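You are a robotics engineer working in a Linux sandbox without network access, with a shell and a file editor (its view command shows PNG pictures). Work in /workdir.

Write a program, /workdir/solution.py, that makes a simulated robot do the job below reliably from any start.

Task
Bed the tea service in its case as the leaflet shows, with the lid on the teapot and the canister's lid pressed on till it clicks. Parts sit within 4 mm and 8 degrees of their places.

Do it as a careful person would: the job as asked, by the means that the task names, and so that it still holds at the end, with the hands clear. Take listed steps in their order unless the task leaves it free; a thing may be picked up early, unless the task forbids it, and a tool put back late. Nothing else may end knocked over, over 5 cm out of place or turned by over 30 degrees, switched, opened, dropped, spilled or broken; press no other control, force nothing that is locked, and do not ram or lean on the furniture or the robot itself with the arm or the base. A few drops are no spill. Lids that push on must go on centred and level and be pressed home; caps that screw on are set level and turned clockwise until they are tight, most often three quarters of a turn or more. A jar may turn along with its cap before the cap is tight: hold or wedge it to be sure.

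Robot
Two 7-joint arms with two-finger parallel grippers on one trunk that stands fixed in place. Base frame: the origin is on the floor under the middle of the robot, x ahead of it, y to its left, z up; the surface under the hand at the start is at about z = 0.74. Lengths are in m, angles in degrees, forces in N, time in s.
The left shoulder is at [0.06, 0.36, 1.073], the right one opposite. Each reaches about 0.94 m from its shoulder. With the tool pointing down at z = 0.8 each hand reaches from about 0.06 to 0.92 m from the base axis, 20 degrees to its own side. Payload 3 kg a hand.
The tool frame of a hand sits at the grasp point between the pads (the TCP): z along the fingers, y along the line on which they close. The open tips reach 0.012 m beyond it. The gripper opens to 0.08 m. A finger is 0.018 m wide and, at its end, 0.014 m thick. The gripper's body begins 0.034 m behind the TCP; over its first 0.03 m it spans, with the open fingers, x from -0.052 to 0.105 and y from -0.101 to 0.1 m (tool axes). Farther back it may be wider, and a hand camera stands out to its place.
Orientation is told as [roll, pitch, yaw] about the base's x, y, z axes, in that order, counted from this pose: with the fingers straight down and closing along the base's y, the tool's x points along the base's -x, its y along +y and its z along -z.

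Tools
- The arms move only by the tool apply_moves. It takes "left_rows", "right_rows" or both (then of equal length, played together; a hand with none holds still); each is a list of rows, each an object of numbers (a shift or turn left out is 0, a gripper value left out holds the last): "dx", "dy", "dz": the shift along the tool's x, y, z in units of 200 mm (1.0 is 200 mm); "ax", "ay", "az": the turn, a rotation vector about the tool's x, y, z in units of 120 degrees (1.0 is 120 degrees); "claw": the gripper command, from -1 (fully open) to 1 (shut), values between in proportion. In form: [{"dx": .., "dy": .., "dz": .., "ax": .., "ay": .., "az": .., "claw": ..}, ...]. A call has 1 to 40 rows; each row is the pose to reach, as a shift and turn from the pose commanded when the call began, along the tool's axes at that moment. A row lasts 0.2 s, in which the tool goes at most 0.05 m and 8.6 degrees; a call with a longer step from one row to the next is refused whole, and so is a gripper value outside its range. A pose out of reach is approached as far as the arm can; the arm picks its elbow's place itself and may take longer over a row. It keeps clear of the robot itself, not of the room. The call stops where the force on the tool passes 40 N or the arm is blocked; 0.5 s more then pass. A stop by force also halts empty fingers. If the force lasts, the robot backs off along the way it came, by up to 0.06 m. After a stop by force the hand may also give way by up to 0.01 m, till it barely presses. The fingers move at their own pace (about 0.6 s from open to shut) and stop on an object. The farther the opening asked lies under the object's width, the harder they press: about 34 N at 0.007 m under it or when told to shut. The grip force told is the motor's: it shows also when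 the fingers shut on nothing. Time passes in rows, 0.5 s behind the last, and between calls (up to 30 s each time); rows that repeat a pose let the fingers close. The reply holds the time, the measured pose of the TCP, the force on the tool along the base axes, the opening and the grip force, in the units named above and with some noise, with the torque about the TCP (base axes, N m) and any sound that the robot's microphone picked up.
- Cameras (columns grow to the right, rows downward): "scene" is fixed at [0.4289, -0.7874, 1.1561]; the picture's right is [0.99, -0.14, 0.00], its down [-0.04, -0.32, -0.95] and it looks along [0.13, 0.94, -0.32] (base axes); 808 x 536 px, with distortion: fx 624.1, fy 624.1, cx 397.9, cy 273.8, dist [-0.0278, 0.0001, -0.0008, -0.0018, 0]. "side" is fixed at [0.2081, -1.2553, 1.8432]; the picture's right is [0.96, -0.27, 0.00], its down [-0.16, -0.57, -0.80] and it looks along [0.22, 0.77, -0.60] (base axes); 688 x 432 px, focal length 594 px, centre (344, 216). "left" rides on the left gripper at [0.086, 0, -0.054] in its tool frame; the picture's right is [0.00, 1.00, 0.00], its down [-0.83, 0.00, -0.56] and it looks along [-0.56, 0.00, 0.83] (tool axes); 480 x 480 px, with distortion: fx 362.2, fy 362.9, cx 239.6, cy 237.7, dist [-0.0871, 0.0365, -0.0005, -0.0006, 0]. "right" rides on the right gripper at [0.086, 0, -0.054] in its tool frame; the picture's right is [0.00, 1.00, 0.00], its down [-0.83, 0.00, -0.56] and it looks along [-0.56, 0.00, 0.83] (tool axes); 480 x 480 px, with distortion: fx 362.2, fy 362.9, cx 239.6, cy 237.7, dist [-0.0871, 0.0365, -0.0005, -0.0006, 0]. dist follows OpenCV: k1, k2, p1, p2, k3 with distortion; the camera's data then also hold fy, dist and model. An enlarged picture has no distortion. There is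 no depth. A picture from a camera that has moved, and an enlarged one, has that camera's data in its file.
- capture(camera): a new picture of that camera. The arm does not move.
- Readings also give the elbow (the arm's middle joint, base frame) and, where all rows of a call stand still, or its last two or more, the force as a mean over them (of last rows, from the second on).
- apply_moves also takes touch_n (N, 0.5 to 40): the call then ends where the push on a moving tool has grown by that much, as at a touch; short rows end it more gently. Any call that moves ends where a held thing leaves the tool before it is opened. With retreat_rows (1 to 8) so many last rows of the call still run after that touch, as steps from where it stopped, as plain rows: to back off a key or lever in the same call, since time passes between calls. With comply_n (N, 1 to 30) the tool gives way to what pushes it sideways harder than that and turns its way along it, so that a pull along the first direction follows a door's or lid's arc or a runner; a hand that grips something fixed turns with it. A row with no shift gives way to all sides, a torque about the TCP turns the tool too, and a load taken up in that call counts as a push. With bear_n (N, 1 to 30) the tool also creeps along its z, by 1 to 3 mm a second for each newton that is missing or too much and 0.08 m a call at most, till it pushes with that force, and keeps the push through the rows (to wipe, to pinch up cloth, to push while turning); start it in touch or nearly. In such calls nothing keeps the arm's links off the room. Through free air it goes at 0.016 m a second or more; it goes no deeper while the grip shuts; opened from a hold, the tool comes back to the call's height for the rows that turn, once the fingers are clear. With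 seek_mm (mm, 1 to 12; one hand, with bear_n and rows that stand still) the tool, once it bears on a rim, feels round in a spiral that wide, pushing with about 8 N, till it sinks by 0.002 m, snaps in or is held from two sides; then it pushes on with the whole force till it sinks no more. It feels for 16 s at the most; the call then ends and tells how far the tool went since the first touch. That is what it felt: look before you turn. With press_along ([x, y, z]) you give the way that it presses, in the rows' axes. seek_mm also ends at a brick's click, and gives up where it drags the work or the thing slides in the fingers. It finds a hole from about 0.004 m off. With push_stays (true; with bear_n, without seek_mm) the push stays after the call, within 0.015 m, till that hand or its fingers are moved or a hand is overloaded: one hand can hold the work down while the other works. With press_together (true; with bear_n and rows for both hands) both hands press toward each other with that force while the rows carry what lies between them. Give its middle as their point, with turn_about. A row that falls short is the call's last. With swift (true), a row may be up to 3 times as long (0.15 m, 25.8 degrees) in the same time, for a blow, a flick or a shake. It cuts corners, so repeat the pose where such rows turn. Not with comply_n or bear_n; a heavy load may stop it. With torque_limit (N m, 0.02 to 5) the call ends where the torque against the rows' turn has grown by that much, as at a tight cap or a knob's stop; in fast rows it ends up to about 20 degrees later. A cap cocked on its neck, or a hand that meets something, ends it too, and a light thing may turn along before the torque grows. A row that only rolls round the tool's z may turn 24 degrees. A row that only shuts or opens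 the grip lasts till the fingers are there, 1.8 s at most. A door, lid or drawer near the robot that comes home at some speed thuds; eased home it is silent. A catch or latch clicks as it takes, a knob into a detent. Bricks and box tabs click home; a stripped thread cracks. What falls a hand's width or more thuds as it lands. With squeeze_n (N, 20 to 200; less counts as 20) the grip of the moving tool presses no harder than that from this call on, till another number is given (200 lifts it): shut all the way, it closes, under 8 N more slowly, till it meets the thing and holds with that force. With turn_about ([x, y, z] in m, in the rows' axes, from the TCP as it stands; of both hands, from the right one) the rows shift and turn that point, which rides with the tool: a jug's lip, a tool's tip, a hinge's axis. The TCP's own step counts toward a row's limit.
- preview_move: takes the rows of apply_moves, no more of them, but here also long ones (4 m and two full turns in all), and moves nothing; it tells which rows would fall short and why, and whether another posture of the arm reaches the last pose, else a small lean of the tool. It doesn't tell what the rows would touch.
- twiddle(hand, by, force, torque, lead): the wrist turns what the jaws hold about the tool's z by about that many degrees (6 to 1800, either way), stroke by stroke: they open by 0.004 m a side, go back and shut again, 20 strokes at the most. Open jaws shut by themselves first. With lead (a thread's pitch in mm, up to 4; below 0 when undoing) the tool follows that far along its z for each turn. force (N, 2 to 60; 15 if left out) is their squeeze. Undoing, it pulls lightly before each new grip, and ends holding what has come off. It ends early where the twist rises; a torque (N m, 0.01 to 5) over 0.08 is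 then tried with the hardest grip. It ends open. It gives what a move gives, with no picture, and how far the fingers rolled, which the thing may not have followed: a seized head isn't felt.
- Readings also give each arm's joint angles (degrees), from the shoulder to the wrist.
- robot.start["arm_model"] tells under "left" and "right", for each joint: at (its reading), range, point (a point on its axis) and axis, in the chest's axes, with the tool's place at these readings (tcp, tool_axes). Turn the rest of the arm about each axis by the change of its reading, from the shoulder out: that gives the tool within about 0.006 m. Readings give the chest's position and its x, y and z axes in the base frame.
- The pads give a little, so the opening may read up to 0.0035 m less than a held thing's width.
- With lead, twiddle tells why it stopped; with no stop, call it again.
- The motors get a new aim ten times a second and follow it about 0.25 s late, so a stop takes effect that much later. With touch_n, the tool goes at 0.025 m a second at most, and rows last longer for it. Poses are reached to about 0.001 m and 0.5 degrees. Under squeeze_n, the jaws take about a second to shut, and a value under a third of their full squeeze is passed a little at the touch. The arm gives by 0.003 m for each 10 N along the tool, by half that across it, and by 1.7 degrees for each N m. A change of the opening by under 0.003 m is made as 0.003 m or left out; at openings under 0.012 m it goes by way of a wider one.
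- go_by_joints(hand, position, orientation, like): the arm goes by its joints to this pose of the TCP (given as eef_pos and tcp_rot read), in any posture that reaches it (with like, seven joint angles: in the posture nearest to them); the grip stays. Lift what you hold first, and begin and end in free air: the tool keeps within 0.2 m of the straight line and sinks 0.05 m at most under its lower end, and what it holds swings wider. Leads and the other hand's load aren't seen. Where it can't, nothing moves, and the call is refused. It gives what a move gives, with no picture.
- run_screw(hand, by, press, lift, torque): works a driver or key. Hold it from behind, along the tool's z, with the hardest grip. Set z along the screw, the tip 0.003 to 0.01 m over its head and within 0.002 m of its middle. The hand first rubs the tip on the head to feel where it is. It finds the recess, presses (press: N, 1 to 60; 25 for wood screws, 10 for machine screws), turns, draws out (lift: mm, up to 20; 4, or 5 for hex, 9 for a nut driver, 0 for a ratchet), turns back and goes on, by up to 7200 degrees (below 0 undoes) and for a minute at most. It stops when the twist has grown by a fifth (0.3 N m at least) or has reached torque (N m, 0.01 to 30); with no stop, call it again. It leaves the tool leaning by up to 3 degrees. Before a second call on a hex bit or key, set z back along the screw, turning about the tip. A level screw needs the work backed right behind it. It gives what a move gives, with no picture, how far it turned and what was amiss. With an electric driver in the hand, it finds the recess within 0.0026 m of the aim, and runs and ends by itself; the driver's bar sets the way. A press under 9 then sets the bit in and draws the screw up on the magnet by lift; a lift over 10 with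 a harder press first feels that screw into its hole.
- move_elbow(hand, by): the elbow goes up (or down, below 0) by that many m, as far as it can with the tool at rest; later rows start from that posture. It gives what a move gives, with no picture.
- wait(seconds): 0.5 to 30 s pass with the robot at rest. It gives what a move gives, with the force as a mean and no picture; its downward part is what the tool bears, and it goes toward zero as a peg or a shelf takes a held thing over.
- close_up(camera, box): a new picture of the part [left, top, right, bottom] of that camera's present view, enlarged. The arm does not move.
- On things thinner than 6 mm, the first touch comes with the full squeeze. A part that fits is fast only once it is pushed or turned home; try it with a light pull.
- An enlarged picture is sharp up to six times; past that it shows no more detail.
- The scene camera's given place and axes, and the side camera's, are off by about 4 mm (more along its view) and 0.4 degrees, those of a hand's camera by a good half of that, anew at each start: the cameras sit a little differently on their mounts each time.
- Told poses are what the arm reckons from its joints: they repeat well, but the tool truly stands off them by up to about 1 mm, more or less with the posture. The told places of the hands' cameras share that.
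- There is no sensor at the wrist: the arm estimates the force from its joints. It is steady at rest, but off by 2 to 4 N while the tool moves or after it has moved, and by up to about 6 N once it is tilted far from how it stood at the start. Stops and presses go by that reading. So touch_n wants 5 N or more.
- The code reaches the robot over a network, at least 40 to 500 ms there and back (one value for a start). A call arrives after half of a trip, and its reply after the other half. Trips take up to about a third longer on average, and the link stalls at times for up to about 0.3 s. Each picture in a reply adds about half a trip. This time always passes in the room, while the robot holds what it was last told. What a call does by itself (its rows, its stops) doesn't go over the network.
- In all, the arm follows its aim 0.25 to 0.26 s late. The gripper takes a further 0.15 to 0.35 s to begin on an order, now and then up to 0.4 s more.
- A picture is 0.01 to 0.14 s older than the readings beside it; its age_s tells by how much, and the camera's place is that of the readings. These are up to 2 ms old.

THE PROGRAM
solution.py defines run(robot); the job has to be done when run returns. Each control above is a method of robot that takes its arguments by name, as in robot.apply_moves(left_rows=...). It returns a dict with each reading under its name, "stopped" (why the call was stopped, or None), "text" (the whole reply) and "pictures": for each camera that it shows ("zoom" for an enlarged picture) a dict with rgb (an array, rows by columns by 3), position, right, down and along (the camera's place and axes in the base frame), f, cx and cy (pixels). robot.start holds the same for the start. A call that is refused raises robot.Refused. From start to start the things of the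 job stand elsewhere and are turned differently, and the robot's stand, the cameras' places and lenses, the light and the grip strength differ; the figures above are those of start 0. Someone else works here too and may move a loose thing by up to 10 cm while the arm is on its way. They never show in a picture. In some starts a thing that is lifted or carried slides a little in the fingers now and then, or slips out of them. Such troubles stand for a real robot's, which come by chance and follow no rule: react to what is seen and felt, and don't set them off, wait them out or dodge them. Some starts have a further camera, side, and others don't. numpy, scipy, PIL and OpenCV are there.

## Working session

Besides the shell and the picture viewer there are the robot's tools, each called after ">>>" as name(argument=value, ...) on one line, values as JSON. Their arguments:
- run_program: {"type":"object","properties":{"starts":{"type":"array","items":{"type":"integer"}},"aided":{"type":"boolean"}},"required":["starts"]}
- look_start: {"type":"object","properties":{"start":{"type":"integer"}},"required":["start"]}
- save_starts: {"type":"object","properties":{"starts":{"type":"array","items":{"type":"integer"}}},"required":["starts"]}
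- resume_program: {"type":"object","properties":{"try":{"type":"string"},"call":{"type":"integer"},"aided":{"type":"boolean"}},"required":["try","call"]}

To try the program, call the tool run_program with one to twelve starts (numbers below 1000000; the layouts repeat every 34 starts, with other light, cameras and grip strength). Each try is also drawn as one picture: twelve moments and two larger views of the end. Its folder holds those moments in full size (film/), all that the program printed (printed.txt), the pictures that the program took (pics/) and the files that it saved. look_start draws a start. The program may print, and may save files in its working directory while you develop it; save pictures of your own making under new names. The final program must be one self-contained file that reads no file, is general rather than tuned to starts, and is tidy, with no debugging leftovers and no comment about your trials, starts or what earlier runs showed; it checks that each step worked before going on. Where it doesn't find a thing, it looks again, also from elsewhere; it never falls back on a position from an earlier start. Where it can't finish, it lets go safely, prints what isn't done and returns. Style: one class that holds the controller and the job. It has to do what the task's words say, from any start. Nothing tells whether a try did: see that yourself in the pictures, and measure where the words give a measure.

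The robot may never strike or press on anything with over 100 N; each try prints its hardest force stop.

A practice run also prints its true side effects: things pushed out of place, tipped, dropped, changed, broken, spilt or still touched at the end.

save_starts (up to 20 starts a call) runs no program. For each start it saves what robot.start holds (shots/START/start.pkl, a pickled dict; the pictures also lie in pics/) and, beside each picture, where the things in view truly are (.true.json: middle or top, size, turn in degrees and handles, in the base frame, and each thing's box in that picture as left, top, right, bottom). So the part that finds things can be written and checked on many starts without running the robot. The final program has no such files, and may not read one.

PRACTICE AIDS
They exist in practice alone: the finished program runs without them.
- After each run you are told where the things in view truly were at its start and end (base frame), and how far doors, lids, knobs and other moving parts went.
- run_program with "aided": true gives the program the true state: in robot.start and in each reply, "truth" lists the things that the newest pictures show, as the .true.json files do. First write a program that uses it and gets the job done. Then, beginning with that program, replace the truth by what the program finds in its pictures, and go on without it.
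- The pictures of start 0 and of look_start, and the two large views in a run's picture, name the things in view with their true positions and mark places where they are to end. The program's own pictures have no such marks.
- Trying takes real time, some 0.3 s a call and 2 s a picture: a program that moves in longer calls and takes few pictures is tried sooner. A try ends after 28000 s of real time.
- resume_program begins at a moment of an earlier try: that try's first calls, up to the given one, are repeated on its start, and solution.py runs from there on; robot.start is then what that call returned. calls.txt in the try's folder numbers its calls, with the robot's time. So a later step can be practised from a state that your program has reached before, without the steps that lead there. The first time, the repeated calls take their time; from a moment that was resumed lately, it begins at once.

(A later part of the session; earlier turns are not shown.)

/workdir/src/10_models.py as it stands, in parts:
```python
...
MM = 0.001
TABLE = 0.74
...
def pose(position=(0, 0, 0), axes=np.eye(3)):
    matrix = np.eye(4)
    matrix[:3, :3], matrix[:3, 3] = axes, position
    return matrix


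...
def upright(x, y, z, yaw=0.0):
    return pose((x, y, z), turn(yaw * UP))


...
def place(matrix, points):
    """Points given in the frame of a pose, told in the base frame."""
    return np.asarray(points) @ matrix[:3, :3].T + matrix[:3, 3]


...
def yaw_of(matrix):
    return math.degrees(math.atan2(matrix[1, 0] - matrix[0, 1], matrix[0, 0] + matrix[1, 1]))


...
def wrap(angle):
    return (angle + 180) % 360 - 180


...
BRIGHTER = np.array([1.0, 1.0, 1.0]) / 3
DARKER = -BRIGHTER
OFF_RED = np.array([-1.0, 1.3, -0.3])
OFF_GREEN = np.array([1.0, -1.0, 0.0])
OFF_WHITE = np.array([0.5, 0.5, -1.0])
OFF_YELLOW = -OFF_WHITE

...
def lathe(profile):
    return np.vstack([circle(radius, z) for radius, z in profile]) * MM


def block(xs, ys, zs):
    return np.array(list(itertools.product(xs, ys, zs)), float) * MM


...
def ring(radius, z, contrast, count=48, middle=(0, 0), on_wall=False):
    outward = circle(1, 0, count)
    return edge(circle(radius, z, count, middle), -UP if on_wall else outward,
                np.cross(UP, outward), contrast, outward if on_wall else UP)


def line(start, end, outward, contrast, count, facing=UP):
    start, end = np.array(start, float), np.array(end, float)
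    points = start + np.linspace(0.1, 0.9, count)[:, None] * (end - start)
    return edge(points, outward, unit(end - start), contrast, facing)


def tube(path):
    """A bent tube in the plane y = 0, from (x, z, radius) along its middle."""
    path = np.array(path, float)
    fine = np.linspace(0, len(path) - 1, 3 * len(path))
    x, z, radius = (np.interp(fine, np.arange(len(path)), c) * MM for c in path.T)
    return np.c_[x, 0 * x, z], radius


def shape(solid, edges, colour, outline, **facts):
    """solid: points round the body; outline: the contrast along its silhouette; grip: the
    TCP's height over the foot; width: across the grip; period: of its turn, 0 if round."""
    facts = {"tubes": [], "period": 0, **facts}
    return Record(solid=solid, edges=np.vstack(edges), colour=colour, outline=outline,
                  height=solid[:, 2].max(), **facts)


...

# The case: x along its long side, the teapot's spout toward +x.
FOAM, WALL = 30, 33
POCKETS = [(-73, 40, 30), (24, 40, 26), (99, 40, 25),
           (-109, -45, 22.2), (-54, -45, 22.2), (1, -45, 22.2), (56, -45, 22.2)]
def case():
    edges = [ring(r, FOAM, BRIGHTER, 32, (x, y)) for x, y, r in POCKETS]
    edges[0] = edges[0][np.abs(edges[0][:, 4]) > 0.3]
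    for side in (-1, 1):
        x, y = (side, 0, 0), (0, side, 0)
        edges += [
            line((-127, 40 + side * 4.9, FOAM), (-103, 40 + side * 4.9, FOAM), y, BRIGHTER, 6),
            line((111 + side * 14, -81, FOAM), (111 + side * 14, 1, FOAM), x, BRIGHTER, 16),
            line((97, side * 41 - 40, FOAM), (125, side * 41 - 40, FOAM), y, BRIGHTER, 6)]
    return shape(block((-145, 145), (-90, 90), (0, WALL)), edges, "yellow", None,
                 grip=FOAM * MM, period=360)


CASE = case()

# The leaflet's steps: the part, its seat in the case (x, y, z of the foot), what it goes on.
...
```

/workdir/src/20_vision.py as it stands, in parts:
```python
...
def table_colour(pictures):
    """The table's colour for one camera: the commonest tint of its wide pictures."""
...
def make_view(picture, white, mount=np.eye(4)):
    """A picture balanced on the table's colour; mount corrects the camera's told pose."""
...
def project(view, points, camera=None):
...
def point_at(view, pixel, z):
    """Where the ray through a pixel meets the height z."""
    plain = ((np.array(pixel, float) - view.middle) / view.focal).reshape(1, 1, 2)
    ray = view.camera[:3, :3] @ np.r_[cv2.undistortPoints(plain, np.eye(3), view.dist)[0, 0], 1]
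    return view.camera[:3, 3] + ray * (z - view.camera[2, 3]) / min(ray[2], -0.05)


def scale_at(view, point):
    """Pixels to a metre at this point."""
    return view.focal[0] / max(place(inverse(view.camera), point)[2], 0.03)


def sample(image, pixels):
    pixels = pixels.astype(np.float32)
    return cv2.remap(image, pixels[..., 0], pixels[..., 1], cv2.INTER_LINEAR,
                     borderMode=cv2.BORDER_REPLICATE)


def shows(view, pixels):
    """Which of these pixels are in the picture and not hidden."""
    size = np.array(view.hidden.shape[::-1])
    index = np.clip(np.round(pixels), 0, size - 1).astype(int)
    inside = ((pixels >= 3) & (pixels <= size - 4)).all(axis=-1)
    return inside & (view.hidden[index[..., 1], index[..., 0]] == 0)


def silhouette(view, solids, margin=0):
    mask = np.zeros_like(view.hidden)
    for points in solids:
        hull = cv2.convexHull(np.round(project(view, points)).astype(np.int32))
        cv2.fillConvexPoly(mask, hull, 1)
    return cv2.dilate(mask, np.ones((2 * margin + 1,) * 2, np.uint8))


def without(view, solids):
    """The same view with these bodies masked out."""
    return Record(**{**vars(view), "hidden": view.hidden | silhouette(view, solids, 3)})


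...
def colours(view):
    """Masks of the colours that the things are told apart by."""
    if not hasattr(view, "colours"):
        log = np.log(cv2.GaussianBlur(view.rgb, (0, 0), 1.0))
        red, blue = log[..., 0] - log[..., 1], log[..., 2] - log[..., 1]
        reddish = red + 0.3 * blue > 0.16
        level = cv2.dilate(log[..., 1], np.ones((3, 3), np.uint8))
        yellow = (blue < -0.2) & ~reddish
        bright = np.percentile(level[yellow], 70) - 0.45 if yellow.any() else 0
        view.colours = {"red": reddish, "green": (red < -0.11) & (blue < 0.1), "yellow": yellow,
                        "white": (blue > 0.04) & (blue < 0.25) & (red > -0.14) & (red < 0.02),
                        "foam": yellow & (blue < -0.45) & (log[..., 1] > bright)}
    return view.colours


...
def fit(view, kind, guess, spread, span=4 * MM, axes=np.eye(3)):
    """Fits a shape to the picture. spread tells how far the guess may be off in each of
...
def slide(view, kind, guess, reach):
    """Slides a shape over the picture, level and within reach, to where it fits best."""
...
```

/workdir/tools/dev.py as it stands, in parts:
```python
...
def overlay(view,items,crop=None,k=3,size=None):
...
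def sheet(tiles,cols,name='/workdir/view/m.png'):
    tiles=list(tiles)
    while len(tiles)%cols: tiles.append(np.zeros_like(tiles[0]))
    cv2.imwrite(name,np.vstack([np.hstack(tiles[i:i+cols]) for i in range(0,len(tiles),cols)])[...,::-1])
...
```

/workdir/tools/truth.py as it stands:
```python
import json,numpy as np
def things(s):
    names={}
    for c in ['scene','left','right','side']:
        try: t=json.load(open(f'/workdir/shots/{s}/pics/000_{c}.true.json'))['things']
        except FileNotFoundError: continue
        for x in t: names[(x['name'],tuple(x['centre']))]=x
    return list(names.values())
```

View /workdir/view/m.png

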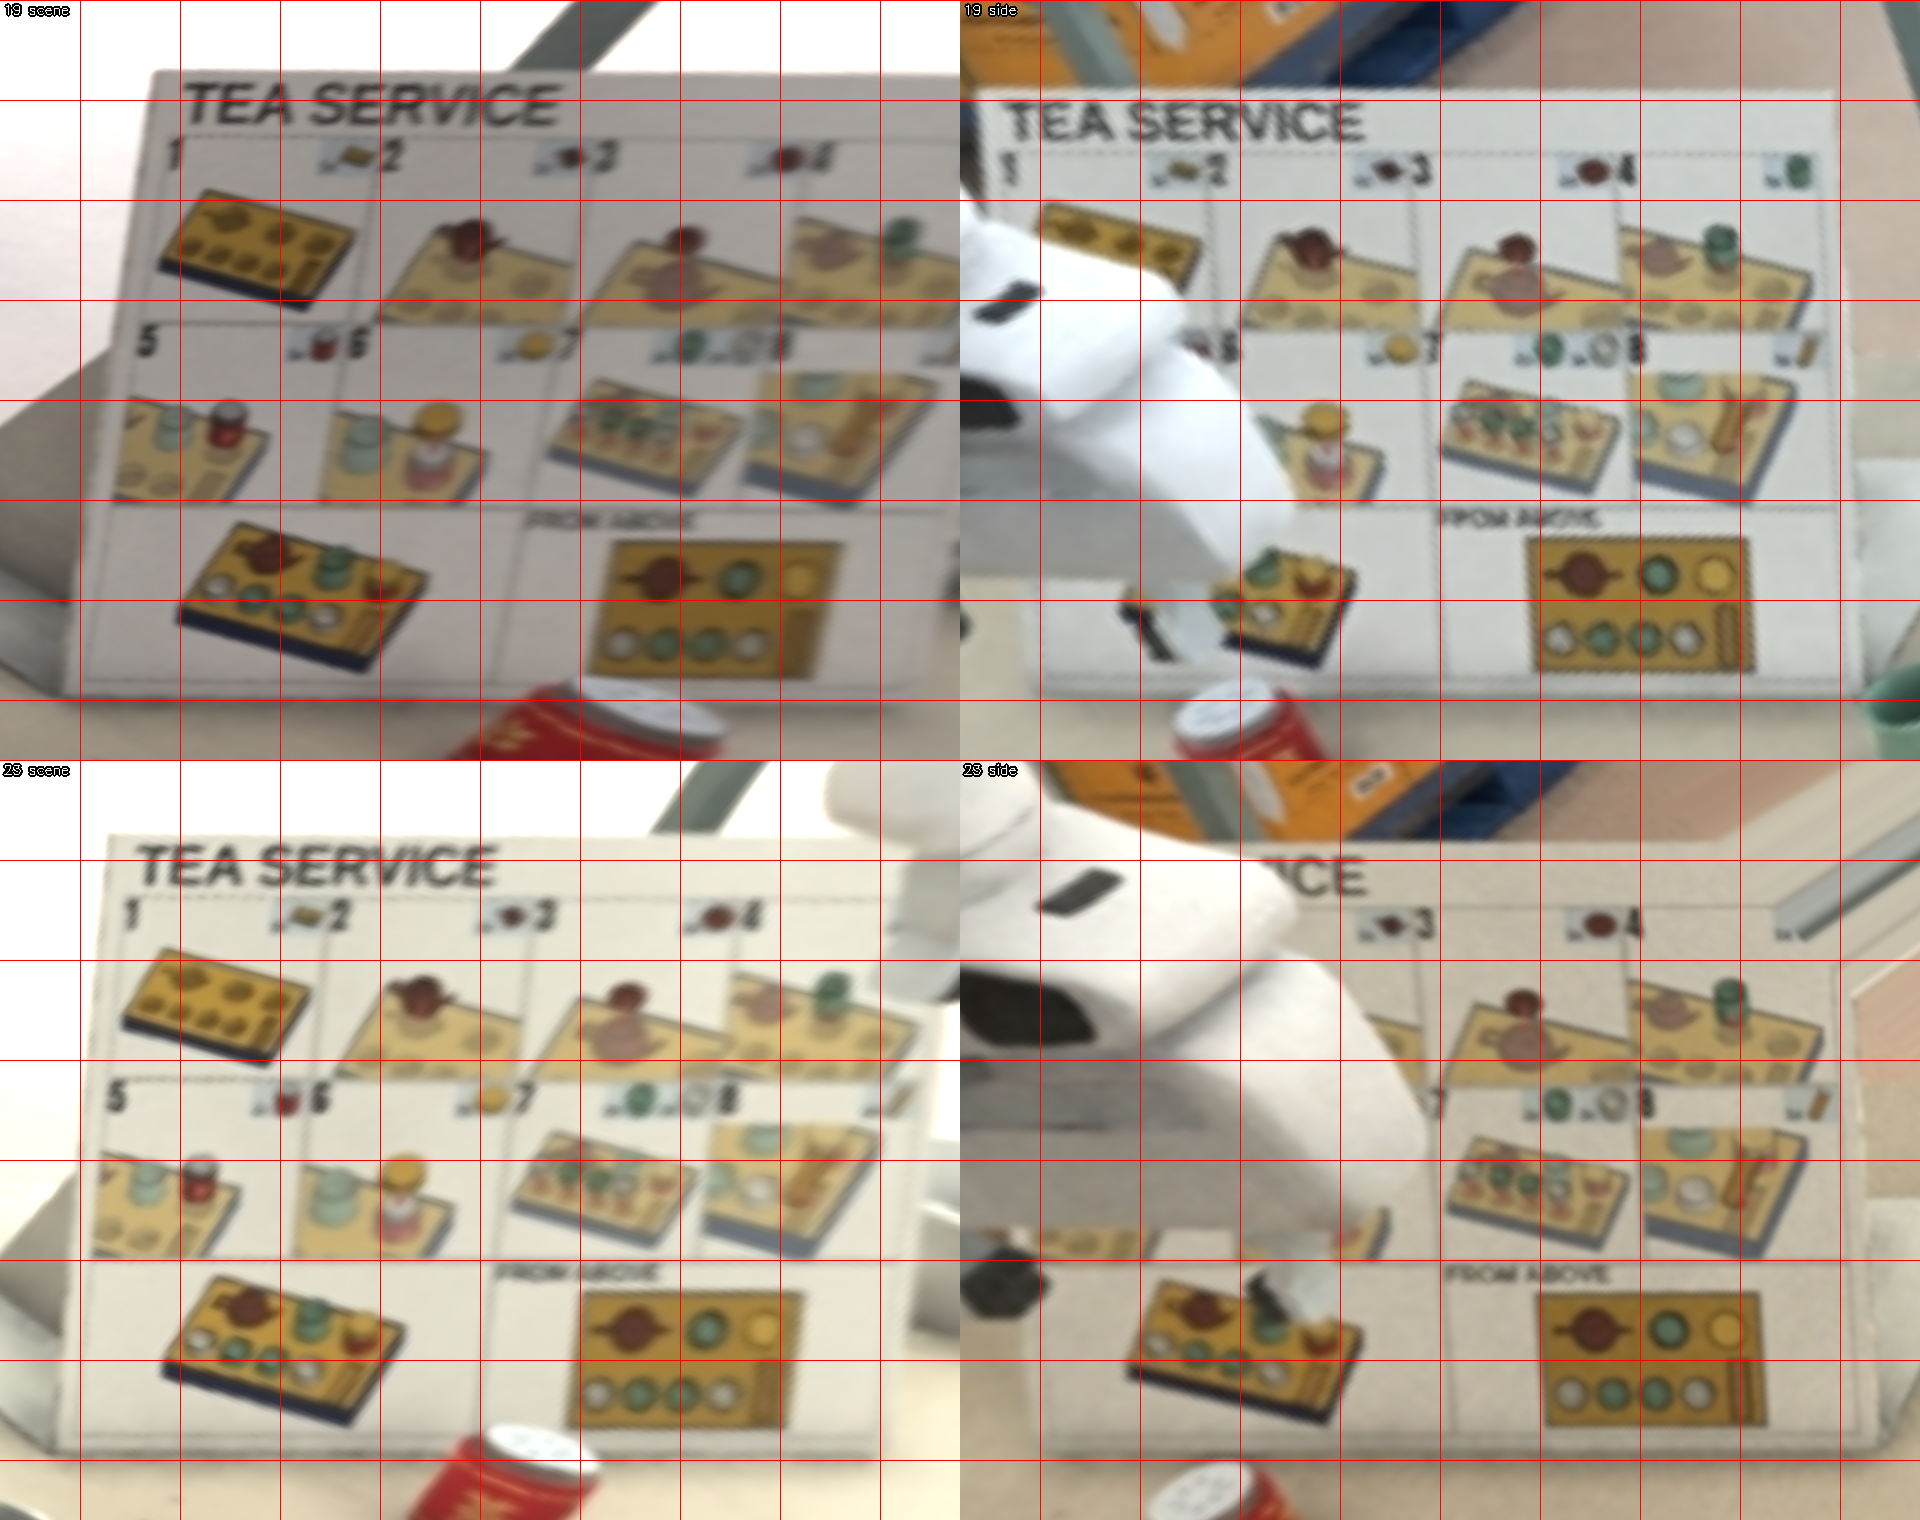

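```bash
cd /workdir; python - <<'E'
import re
s=open('src/10_models.py').read()
a=s.index('def shape(solid'); b=s.index('# The case: x along')
s=s[:a]+'''def shape(solid, edges, colour, outline=None, **facts):
    """solid: points round the body; outline: the contrast along its silhouette; grip: the
    TCP's height over the foot; width: across the grip; headings: of the hand on it;
    period: of its turn, 0 if it is round; columns: (x, y, radius, top) that cover it."""
    radius, top = np.linalg.norm(solid[:, :2], axis=1).max(), solid[:, 2].max()
    facts = {"tubes": [], "period": 0, "headings": range(0, 360, 15),
             "columns": np.array([(0, 0, radius, top)]), **facts}
    return Record(solid=solid, edges=np.vstack(edges), colour=colour, outline=outline,
                  height=facts["columns"][:, 3].max(), **facts)


def cup(colour):
    return shape(lathe([(12.5, 0), (17.2, 7), (19.8, 13), (20.8, 19), (21.3, 34.3), (20.6, 35)]),
                 [ring(19.25, 34.6, BRIGHTER)], colour, grip=34 * MM, width=42.5 * MM)


def scoop():
    arc = np.radians(np.linspace(-103, 103, 15))
    solid = [(13 * math.sin(a), y, 13 - 13 * math.cos(a)) for a in arc for y in (-40, 40)]
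    edges = []
    for side in (-1, 1):
        edges += [line((side * 9.7, -40, 15.4), (side * 9.7, 40, 15.4), (side, 0, 0), BRIGHTER, 16),
                  line((side * 12.6, -40, 16), (side * 12.6, 40, 16), (0, 0, -1), DARKER, 12,
                       (side, 0, 0))]
    return shape(np.array(solid) * MM, edges, "yellow", OFF_YELLOW, grip=20.5 * MM,
                 width=26 * MM, period=180, headings=(90, 270),
                 columns=np.array([(0, y, 16, 16) for y in range(-30, 31, 15)]) * MM)


SHAPES = {
    "teapot": shape(
        lathe([(17, 0), (22.5, 4), (26.3, 10), (28.3, 16), (28.7, 21), (27.8, 27), (25.2, 33),
               (21.5, 38.5), (18.8, 42)]),
        [ring(17.4, 42, BRIGHTER)], "red", OFF_RED, grip=29 * MM, width=57.4 * MM, period=360,
        headings=(0, 20, 40, 140, 160, 180, 200, 220, 320, 340),
        columns=np.array([(0, 0, 29, 43), (-40, 0, 12, 38), (40, 0, 12, 43)]) * MM,
        tubes=[tube([(28, 21, 4.4), (37, 24.5, 4), (42, 34, 3.4), (48.5, 40, 2.7)]),
               tube([(-26, 32.5, 3), (-41, 34, 3), (-46, 31, 3), (-48.5, 24.5, 3),
                     (-47, 19, 3), (-43, 15.5, 3), (-28, 10.5, 3)])]),
    "teapot lid": shape(
        lathe([(19.9, 4.5), (19.9, 7), (6, 12.3)]), [ring(5.6, 22.6, DARKER, 12)], "red", OFF_RED,
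        grip=25.5 * MM, width=12.6 * MM, columns=np.array([(0, 0, 20, 12), (0, 0, 7, 23)]) * MM),
    "pitcher": shape(
        lathe([(17, 0), (21.5, 4), (23.8, 12), (24.9, 30), (23.6, 55.3), (23, 56)]),
        [ring(21.6, 55.6, BRIGHTER)], "green", grip=42 * MM, width=48.5 * MM),
    "canister": shape(
        lathe([(23, 0), (24, 1), (24, 41), (23, 43), (20.3, 51), (19.3, 52)]),
        [ring(19.5, 51.9, DARKER + OFF_FOIL)], "red", OFF_RED, grip=42 * MM, width=48 * MM),
    "canister lid": shape(
        lathe([(24.3, 0), (24.3, 11.8), (23.1, 13)]), [ring(23.1, 13, DARKER)], "yellow",
        OFF_YELLOW, grip=14.5 * MM, width=48.6 * MM),
    "white cup": cup("white"),
    "green cup": cup("green"),
    "scoop": scoop(),
}

'''+s[b:]
s=s.replace('''OFF_GREEN = np.array([1.0, -1.0, 0.0])
OFF_WHITE = np.array([0.5, 0.5, -1.0])
OFF_YELLOW = -OFF_WHITE''','''OFF_YELLOW = np.array([-0.5, -0.5, 1.0])
OFF_FOIL = np.array([0.5, 0.0, -0.5])''')
s=s.replace('''    return shape(block((-145, 145), (-90, 90), (0, WALL)), edges, "yellow", None,
                 grip=FOAM * MM, period=360)


CASE = case()
''','''    x, y = np.mgrid[-160:161:4, -104:105:4].reshape(2, -1)
    foam = (np.abs(x) < 141) & (np.abs(y) < 86) & ((np.abs(x - 111) > 14) | (np.abs(y + 40) > 41))
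    for pocket_x, pocket_y, radius in POCKETS:
        foam &= np.hypot(x - pocket_x, y - pocket_y) > radius
    return shape(block((-145, 145), (-90, 90), (0, WALL)), edges, "foam", grip=FOAM * MM,
                 period=360, marks=np.c_[x, y, 0 * x + FOAM] * MM, marked=foam)


def leaflet():
    """A sloping sheet, x along its foot, with two yellow drawings in its lowest row."""
    x, run = np.mgrid[-204:205:4, 6:93:17].reshape(2, -1)
    drawn = (run > 15) & (run < 80) & (np.abs(np.abs(x - 3) - 98) < 55)
    return Record(solid=block((-210, 210), (0, 195), (0,)).tolist()
                  + block((-210, 210), (150,), (265,)).tolist(), colour="gold",
                  marks=np.c_[x, run * 0.5, run * 0.866] * MM, marked=drawn)


CASE, LEAFLET = case(), leaflet()
''')
open('src/10_models.py','w').write(s)
s=open('src/20_vision.py').read()
s=s.replace('''                        "foam": yellow &''','''                        "gold": blue < -0.4,
                        "foam": yellow &''')
open('src/20_vision.py','w').write(s)
E
cat > src/30_finding.py <<'E'


# ---------------------------------------------------------------- finding things

CELL = 4 * MM
MAP = np.mgrid[0.15:1.25:CELL, -0.65:0.75:CELL].transpose(1, 2, 0)


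def top_map(views, colour, z):
    """The plane at height z from above: 1 where the colour shows, -1 where not, 0 if unseen."""
    total, seen = 0, 0
    for view in views:
        pixels = project(view, np.dstack([MAP, np.full(MAP.shape[:2], z)]))
        shown = shows(view, pixels)
        total = total + shown * (2 * sample(np.float32(colours(view)[colour]), pixels) - 1)
        seen = seen + shown
    return np.float32(total / np.maximum(seen, 1))


def search(views, kind, yaws):
    """Where on the table a large thing's pattern of colour fits best, and how well (to 1)."""
    maps = {z: top_map(views, kind.colour, TABLE + z) for z in set(kind.marks[:, 2])}
    weights = np.where(kind.marked, 0.5 / kind.marked.sum(), -0.5 / (~kind.marked).sum())
    half = math.ceil(np.linalg.norm(kind.marks[:, :2], axis=1).max() / CELL)
    found = []
    for yaw in yaws:
        cells = np.round(place(upright(0, 0, 0, yaw), kind.marks)[:, :2] / CELL).astype(int) + half
        scores = 0
        for z, plane in maps.items():
            kernel, level = np.zeros((2 * half + 1,) * 2, np.float32), kind.marks[:, 2] == z
            np.add.at(kernel, tuple(cells[level].T), weights[level])
            scores = scores + cv2.filter2D(plane, -1, kernel, borderType=cv2.BORDER_CONSTANT)
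        best = np.unravel_index(scores.argmax(), scores.shape)
        found.append((float(scores[best]), upright(*MAP[best], TABLE, yaw)))
    return max(found, key=lambda pair: pair[0])


def fit_standing(view, kind, guess, reach, yaws=(0,)):
    """Fits a part that stands within reach of a guess, turned from it by one of these yaws."""
    slid = [slide(view, kind, guess @ upright(0, 0, 0, yaw), reach) for yaw in yaws]
    guess = max(slid, key=lambda pair: pair[0])[1]
    found = fit(view, kind, guess, (5, 5, 1.0, 0.5, 0.5, 8 if kind.period else 0.01), 3 * MM)
    found.pose = upright(*found.pose[:2, 3], guess[2, 3], yaw_of(found.pose))
    return found


def coloured(view, kind, at):
    """The share of a part's silhouette that has the part's colour."""
    inside = (silhouette(view, [place(at, kind.solid)]) > 0) & (view.hidden == 0)
    return float((colours(view)[kind.colour] & inside).sum() / max(inside.sum(), 1))


def spot_parts(view, names, z=TABLE):
    """The parts that stand at height z in this view, each with how well it fits."""
    found = []
    for name in names:
        kind = SHAPES[name]
        mask = np.uint8(colours(view)[kind.colour] & (view.hidden == 0))
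        mask = cv2.morphologyEx(mask, cv2.MORPH_CLOSE, np.ones((5, 5), np.uint8))
        _, _, stats, middles = cv2.connectedComponentsWithStats(mask)
        for area, middle in zip(stats[1:, cv2.CC_STAT_AREA], middles[1:]):
            x, y, height = point_at(view, middle, z + 0.6 * kind.height)
            size = math.sqrt(area) / scale_at(view, (x, y, height))
            if not (12 * MM < size < 80 * MM and 0.15 < x < 1.05):
                continue
            best = fit_standing(view, kind, upright(x, y, z), 22 * MM, range(0, kind.period or 1, 10))
            found.append(Record(name=name, kind=kind, pose=best.pose, quality=best.quality,
                                share=best.share, colour=coloured(view, kind, best.pose)))
    return found
E
cat > src/40_hands.py <<'E'


# ---------------------------------------------------------------- the arms and hands

SIDES = {"left": 1, "right": -1}
DOWN = np.diag([-1.0, 1.0, -1.0])
EYE = np.array([86, 0, -54]) * MM
SIGHT = np.array([-0.5623, 0, 0.827])
TIP = 12.2 * MM
OPEN = 0.08


def fingers(tool, opening):
    """The convex bodies that make up the two fingers."""
    bodies = []
    for side in (-1, 1):
        y = side * opening / 2 / MM
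        bodies += [block((-9.5, 9.5), (y, y + side * 15), (-9, 12.2)),
                   np.vstack([block((-10, 10), (y + side * 6, y + side * 15), (-6,)),
                              block((-11, 11), (y + side * 11, y + side * 28), (-30, -45))])]
    return [place(tool, body) for body in bodies]
E
cd tools; cat > t_find.py <<'E'
from dev import *
from truth import things
import time
NM={'clay teapot':'teapot','clay teapot lid':'teapot lid','celadon pitcher':'pitcher','sealed tea canister':'canister','tea canister lid':'canister lid','bamboo scoop':'scoop','tasting cup':'cup','tea service case':'case'}
def told_tool(p):
    R=np.c_[p['right'],p['down'],p['along']]@np.array([[0,1,0],[-.827,0,-.5623],SIGHT]); return pose(p['position']-R@EYE,R)
if __name__=='__main__':
  tiles=[]
  for s in (34,35,36):
    S=pickle.load(open(f'/workdir/runs/006_start{s}/survey.pkl','rb')); T=things(s%34)
    W={h:table_colour([p for k,p in S if k==h]) for h in SIDES}
    V=[without(make_view(p,W[h]),fingers(told_tool(p),.08)) for h,p in S[2:]]
    t=time.time(); q,c=search(V,CASE,range(0,360,3)); tc=[x for x in T if 'case' in x['name']][0]
    print(s,'case',round(q,2),c[:2,3].round(3),round(yaw_of(c)),tc['centre'],tc['yaw'],round(time.time()-t,1))
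    V=[without(v,[place(c,CASE.solid)]) for v in V]
    t=time.time(); q,l=search(V,LEAFLET,range(-130,-49,3)); print('leaflet',round(q,2),l[:2,3].round(3),round(yaw_of(l)),round(time.time()-t,1))
    V=[without(v,[place(l,LEAFLET.solid)]) for v in V]
    for v in V:
        t=time.time(); F=spot_parts(v,SHAPES)
        for f in F:
            n=min(T,key=lambda x:np.hypot(*(f.pose[:2,3]-x['centre'][:2]))); d=(f.pose[:2,3]-n['centre'][:2])/MM
            ok=NM[n['name']]==f.name or (NM[n['name']]=='cup' and 'cup' in f.name)
            if ok or f.quality>.35: print('   ','OK ' if ok else 'bad',f.name,'|',NM[n['name']],d.round(1),f'q{f.quality:.2f} sh{f.share:.2f} c{f.colour:.2f}',round(wrap(yaw_of(f.pose)-n['yaw'])) if f.kind.period else '')
        print('  t',round(time.time()-t,1))
        tiles.append(overlay(v,[(f.kind,f.pose) for f in F if f.quality>.6],k=1))
  sheet(tiles,4)
E
python t_find.py
```

```text
34 case 0.84 [0.462 0.082] 72 [0.458, 0.08, 0.756] 73.0 0.5
leaflet 0.5 [0.898 0.062] -82 0.7
    OK  teapot | teapot [ 2.7 -1.4] q0.83 sh1.00 c0.93 179
    bad pitcher | cup [-13.2  11.2] q0.42 sh1.00 c0.51 
    OK  canister | canister [1.2 0.1] q0.79 sh1.00 c0.50 
    OK  canister lid | canister lid [ 1.7 -2. ] q0.79 sh1.00 c0.96 
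    OK  white cup | cup [ 1.8 -2. ] q0.56 sh1.00 c0.88 
    bad white cup | canister [-5.4  5. ] q0.44 sh1.00 c0.34 
    OK  white cup | cup [ 1.1 -1.2] q0.65 sh1.00 c0.74 
    OK  white cup | cup [   2.3 -140.9] q0.23 sh0.69 c0.29 
    OK  green cup | cup [ 1.6 -0.4] q0.96 sh1.00 c0.92 
    bad scoop | cup [123.9 137. ] q0.48 sh0.55 c0.81 -139
  t 1.2
    OK  teapot lid | teapot lid [-1.3 -1. ] q1.00 sh1.00 c0.92 
    bad pitcher | cup [-20.6  -1.4] q0.51 sh1.00 c0.46 
    OK  pitcher | pitcher [ 0.  -1.3] q0.92 sh1.00 c0.89 
    bad white cup | case [-104.7 -116.5] q0.57 sh0.29 c0.33 
    OK  white cup | cup [  93.6 -344.4] q0.00 sh0.00 c0.42 
    OK  green cup | cup [-0.5 -1.6] q1.00 sh1.00 c0.91 
    bad green cup | pitcher [9.  0.9] q0.50 sh1.00 c1.00 
    OK  scoop | scoop [-1.4 -1. ] q0.95 sh1.00 c0.82 180
  t 0.7
    bad pitcher | cup [5.2 4.1] q0.42 sh1.00 c0.70 
    OK  canister | canister [ 1.8 -0.2] q0.80 sh1.00 c0.38 
    OK  canister lid | canister lid [ 2.4 -2.4] q0.78 sh1.00 c0.96 
    bad canister lid | cup [140.3 178.8] q0.36 sh0.15 c0.39 
    OK  white cup | cup [ 2.4 -1.2] q0.71 sh1.00 c0.90 
    bad white cup | canister [-7.9 14.2] q0.38 sh1.00 c0.30 
    OK  white cup | cup [0.5 0.3] q0.65 sh1.00 c0.77 
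    OK  white cup | cup [  13.1 -124.2] q0.36 sh0.56 c0.50 
    OK  white cup | cup [247.2 -72.2] q0.00 sh0.00 c1.00 
    OK  white cup | cup [128.8 181.7] q0.00 sh0.00 c0.43 
    OK  green cup | cup [ 2.8 -0.2] q0.65 sh1.00 c0.98 
  t 0.8
    bad pitcher | cup [-8.8  4.8] q0.41 sh1.00 c0.62 
    OK  pitcher | pitcher [-0.4 -1. ] q0.73 sh1.00 c0.90 
    OK  white cup | cup [-0.8 -1.3] q1.00 sh1.00 c0.11 
    bad white cup | pitcher [2.9 0.6] q0.44 sh1.00 c0.08 
    OK  green cup | cup [-0.8 -1.3] q1.00 sh1.00 c0.96 
    bad green cup | pitcher [3.  0.8] q0.40 sh1.00 c1.00 
    OK  scoop | scoop [-1.6 -0.9] q0.96 sh1.00 c0.90 180
  t 0.2
35 case 0.83 [0.506 0.114] 0 [0.505, 0.115, 0.756] -1.0 0.5
leaflet 0.46 [0.87  0.058] -88 0.7
    bad teapot | teapot lid [-28.3  35.6] q0.38 sh0.21 c0.30 99
    OK  teapot | teapot [-2.  -1.5] q0.94 sh1.00 c0.93 0
    OK  teapot lid | teapot lid [-2.9 -0. ] q1.00 sh0.35 c0.93 
    bad pitcher | cup [21.5 36.3] q0.88 sh0.35 c0.08 
    bad pitcher | cup [-4.2 34.2] q0.70 sh0.65 c0.33 
    OK  canister lid | canister lid [-1.6 -1.3] q0.80 sh1.00 c0.95 
    OK  canister lid | canister lid [337.5 123.4] q0.36 sh0.36 c0.64 
    OK  white cup | cup [-0.1 -1.5] q0.88 sh1.00 c0.96 
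    OK  white cup | cup [-2.3  0.4] q0.58 sh1.00 c0.98 
    OK  green cup | cup [12.1 26.5] q0.84 sh0.40 c0.15 
    OK  green cup | cup [-2.5  1.6] q1.00 sh0.33 c0.88 
    OK  scoop | scoop [-23.2  -0.2] q0.52 sh0.48 c0.40 173
    bad scoop | canister lid [321.9 121.8] q0.46 sh0.58 c0.68 -63
  t 0.8
    OK  teapot lid | teapot lid [-1.6 -6.6] q0.95 sh1.00 c0.83 
    bad pitcher | cup [ 21.1 -24.5] q0.49 sh1.00 c0.46 
    bad pitcher | cup [ -1.2 -25.4] q0.54 sh1.00 c0.53 
    OK  pitcher | pitcher [-0.3 -4.8] q0.92 sh1.00 c0.88 
    OK  canister | canister [-0.4 -5.1] q0.85 sh1.00 c0.39 
    OK  white cup | cup [ 6.9 53.5] q0.69 sh0.27 c0.17 
    bad white cup | canister [-14.2   6.1] q0.50 sh1.00 c0.29 
    bad white cup | teapot lid [-36.5  37.1] q0.52 sh0.48 c0.59 
    OK  green cup | cup [ 2.4 -6.9] q1.00 sh1.00 c0.96 
    OK  green cup | cup [ 0.  -7.2] q1.00 sh1.00 c0.97 
    bad green cup | pitcher [ 6.3 -7.9] q0.42 sh1.00 c1.00 
    OK  scoop | scoop [-12.1  -8.4] q0.64 sh0.45 c0.59 180
  t 0.9
    OK  teapot | teapot [-1.5 -0.9] q0.68 sh1.00 c0.89 -176
    OK  teapot lid | teapot lid [-2.   0.6] q1.00 sh0.33 c0.92 
    OK  canister lid | canister lid [ 0.3 -1.8] q0.78 sh1.00 c0.95 
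    OK  canister lid | canister lid [338.1 175. ] q0.46 sh0.14 c0.45 
    OK  white cup | cup [ 0.2 -0.3] q0.87 sh0.79 c0.95 
    OK  white cup | cup [ 0.8 -1.9] q0.97 sh0.73 c0.87 
    OK  scoop | scoop [-1.8  0.8] q0.93 sh1.00 c0.82 179
  t 1.1
    OK  teapot lid | teapot lid [-0.2 -5.5] q1.00 sh1.00 c0.87 
    bad pitcher | cup [ 12.6 -19.9] q0.65 sh0.56 c0.47 
    OK  pitcher | pitcher [ 0.5 -3.9] q0.85 sh1.00 c0.90 
    OK  canister | canister [ 1.1 -3.9] q0.84 sh1.00 c0.37 
    OK  white cup | cup [50.9 56.6] q0.59 sh0.31 c0.17 
    bad white cup | canister [5.6 9.4] q0.36 sh1.00 c0.41 
    OK  green cup | cup [ 1.1 -5.9] q1.00 sh0.46 c0.97 
    bad green cup | pitcher [ 3.1 -7.1] q0.50 sh1.00 c1.00 
    OK  scoop | scoop [-0.3 -7.6] q0.77 sh1.00 c0.84 180
  t 1.2
36 case 0.86 [0.546 0.33 ] 93 [0.543, 0.332, 0.756] 92.0 0.5
leaflet 0.57 [0.978 0.186] -100 0.7
    bad pitcher | cup [-28.2   8.4] q0.44 sh1.00 c0.40 
    OK  canister | canister [14.9 16.3] q0.07 sh0.16 c0.24 
    OK  canister lid | canister lid [-0.7 -2.6] q0.78 sh1.00 c0.95 
    bad white cup | case [-243.8 -160.8] q0.46 sh0.65 c0.67 
    OK  white cup | cup [1.7 0.2] q0.60 sh1.00 c0.93 
    bad white cup | teapot [-19.4 -47.5] q0.67 sh0.38 c0.21 
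    OK  white cup | cup [-1.6  0.6] q0.67 sh1.00 c0.76 
    OK  green cup | cup [-0.9 -1.6] q1.00 sh1.00 c0.89 
    OK  scoop | scoop [-1.  -2.9] q0.76 sh1.00 c0.83 -180
  t 0.5
    OK  teapot lid | teapot lid [-1.4  0.2] q0.93 sh1.00 c0.82 
    bad pitcher | cup [-22.6 -16.2] q0.48 sh1.00 c0.42 
    OK  canister | canister [-0.5 -1.1] q0.81 sh1.00 c0.45 
    bad white cup | canister [-278.6  -66.4] q0.51 sh0.65 c0.81 
    bad white cup | canister [ -7.3 -13.5] q0.61 sh1.00 c0.31 
    OK  white cup | cup [-0.1 -1.5] q1.00 sh0.40 c0.84 
    OK  green cup | cup [-1.  -1.4] q1.00 sh1.00 c0.92 
  t 0.9
    OK  teapot | teapot [ 0.7 -2.5] q1.00 sh0.25 c0.95 77
    bad teapot lid | teapot [-2.2 -4.7] q0.46 sh0.60 c0.96 
    OK  pitcher | pitcher [ 1.2 -1.1] q0.94 sh1.00 c0.91 
    bad pitcher | cup [-23.9  -1.4] q0.52 sh1.00 c0.41 
    OK  canister lid | canister lid [ 1.1 -2.9] q0.79 sh1.00 c0.96 
    OK  white cup | cup [ 2.7 -0.8] q1.00 sh1.00 c0.95 
    OK  white cup | cup [-0.4 -1.4] q0.81 sh1.00 c0.82 
    bad white cup | scoop [106.4  67.6] q0.53 sh0.35 c0.37 
    bad green cup | pitcher [  8.9 -11.2] q0.60 sh1.00 c1.00 
    OK  green cup | cup [ 0.5 -2. ] q1.00 sh1.00 c0.88 
    OK  scoop | scoop [ 0.7 -2.9] q0.79 sh1.00 c0.85 -180
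  t 0.7
    OK  teapot lid | teapot lid [0.1 1. ] q0.92 sh1.00 c0.84 
    bad pitcher | cup [ -9.7 -12.6] q0.41 sh1.00 c0.53 
    OK  pitcher | pitcher [-0.1 -1.3] q0.92 sh1.00 c0.90 
    OK  canister | canister [ 2.1 -0.1] q0.81 sh1.00 c0.39 
    bad white cup | canister [  2.4 -14.4] q0.41 sh1.00 c0.39 
    OK  white cup | cup [  3.2 -22.7] q0.91 sh0.46 c0.19 
    OK  white cup | cup [ 0.2 -2.9] q0.85 sh0.85 c0.78 
    bad white cup | teapot lid [  91.4 -359.2] q0.76 sh0.35 c0.18 
    OK  green cup | cup [ 0.8 -0.5] q1.00 sh1.00 c0.94 
    bad green cup | pitcher [7.4 7.6] q0.58 sh1.00 c1.00 
  t 1.1
```

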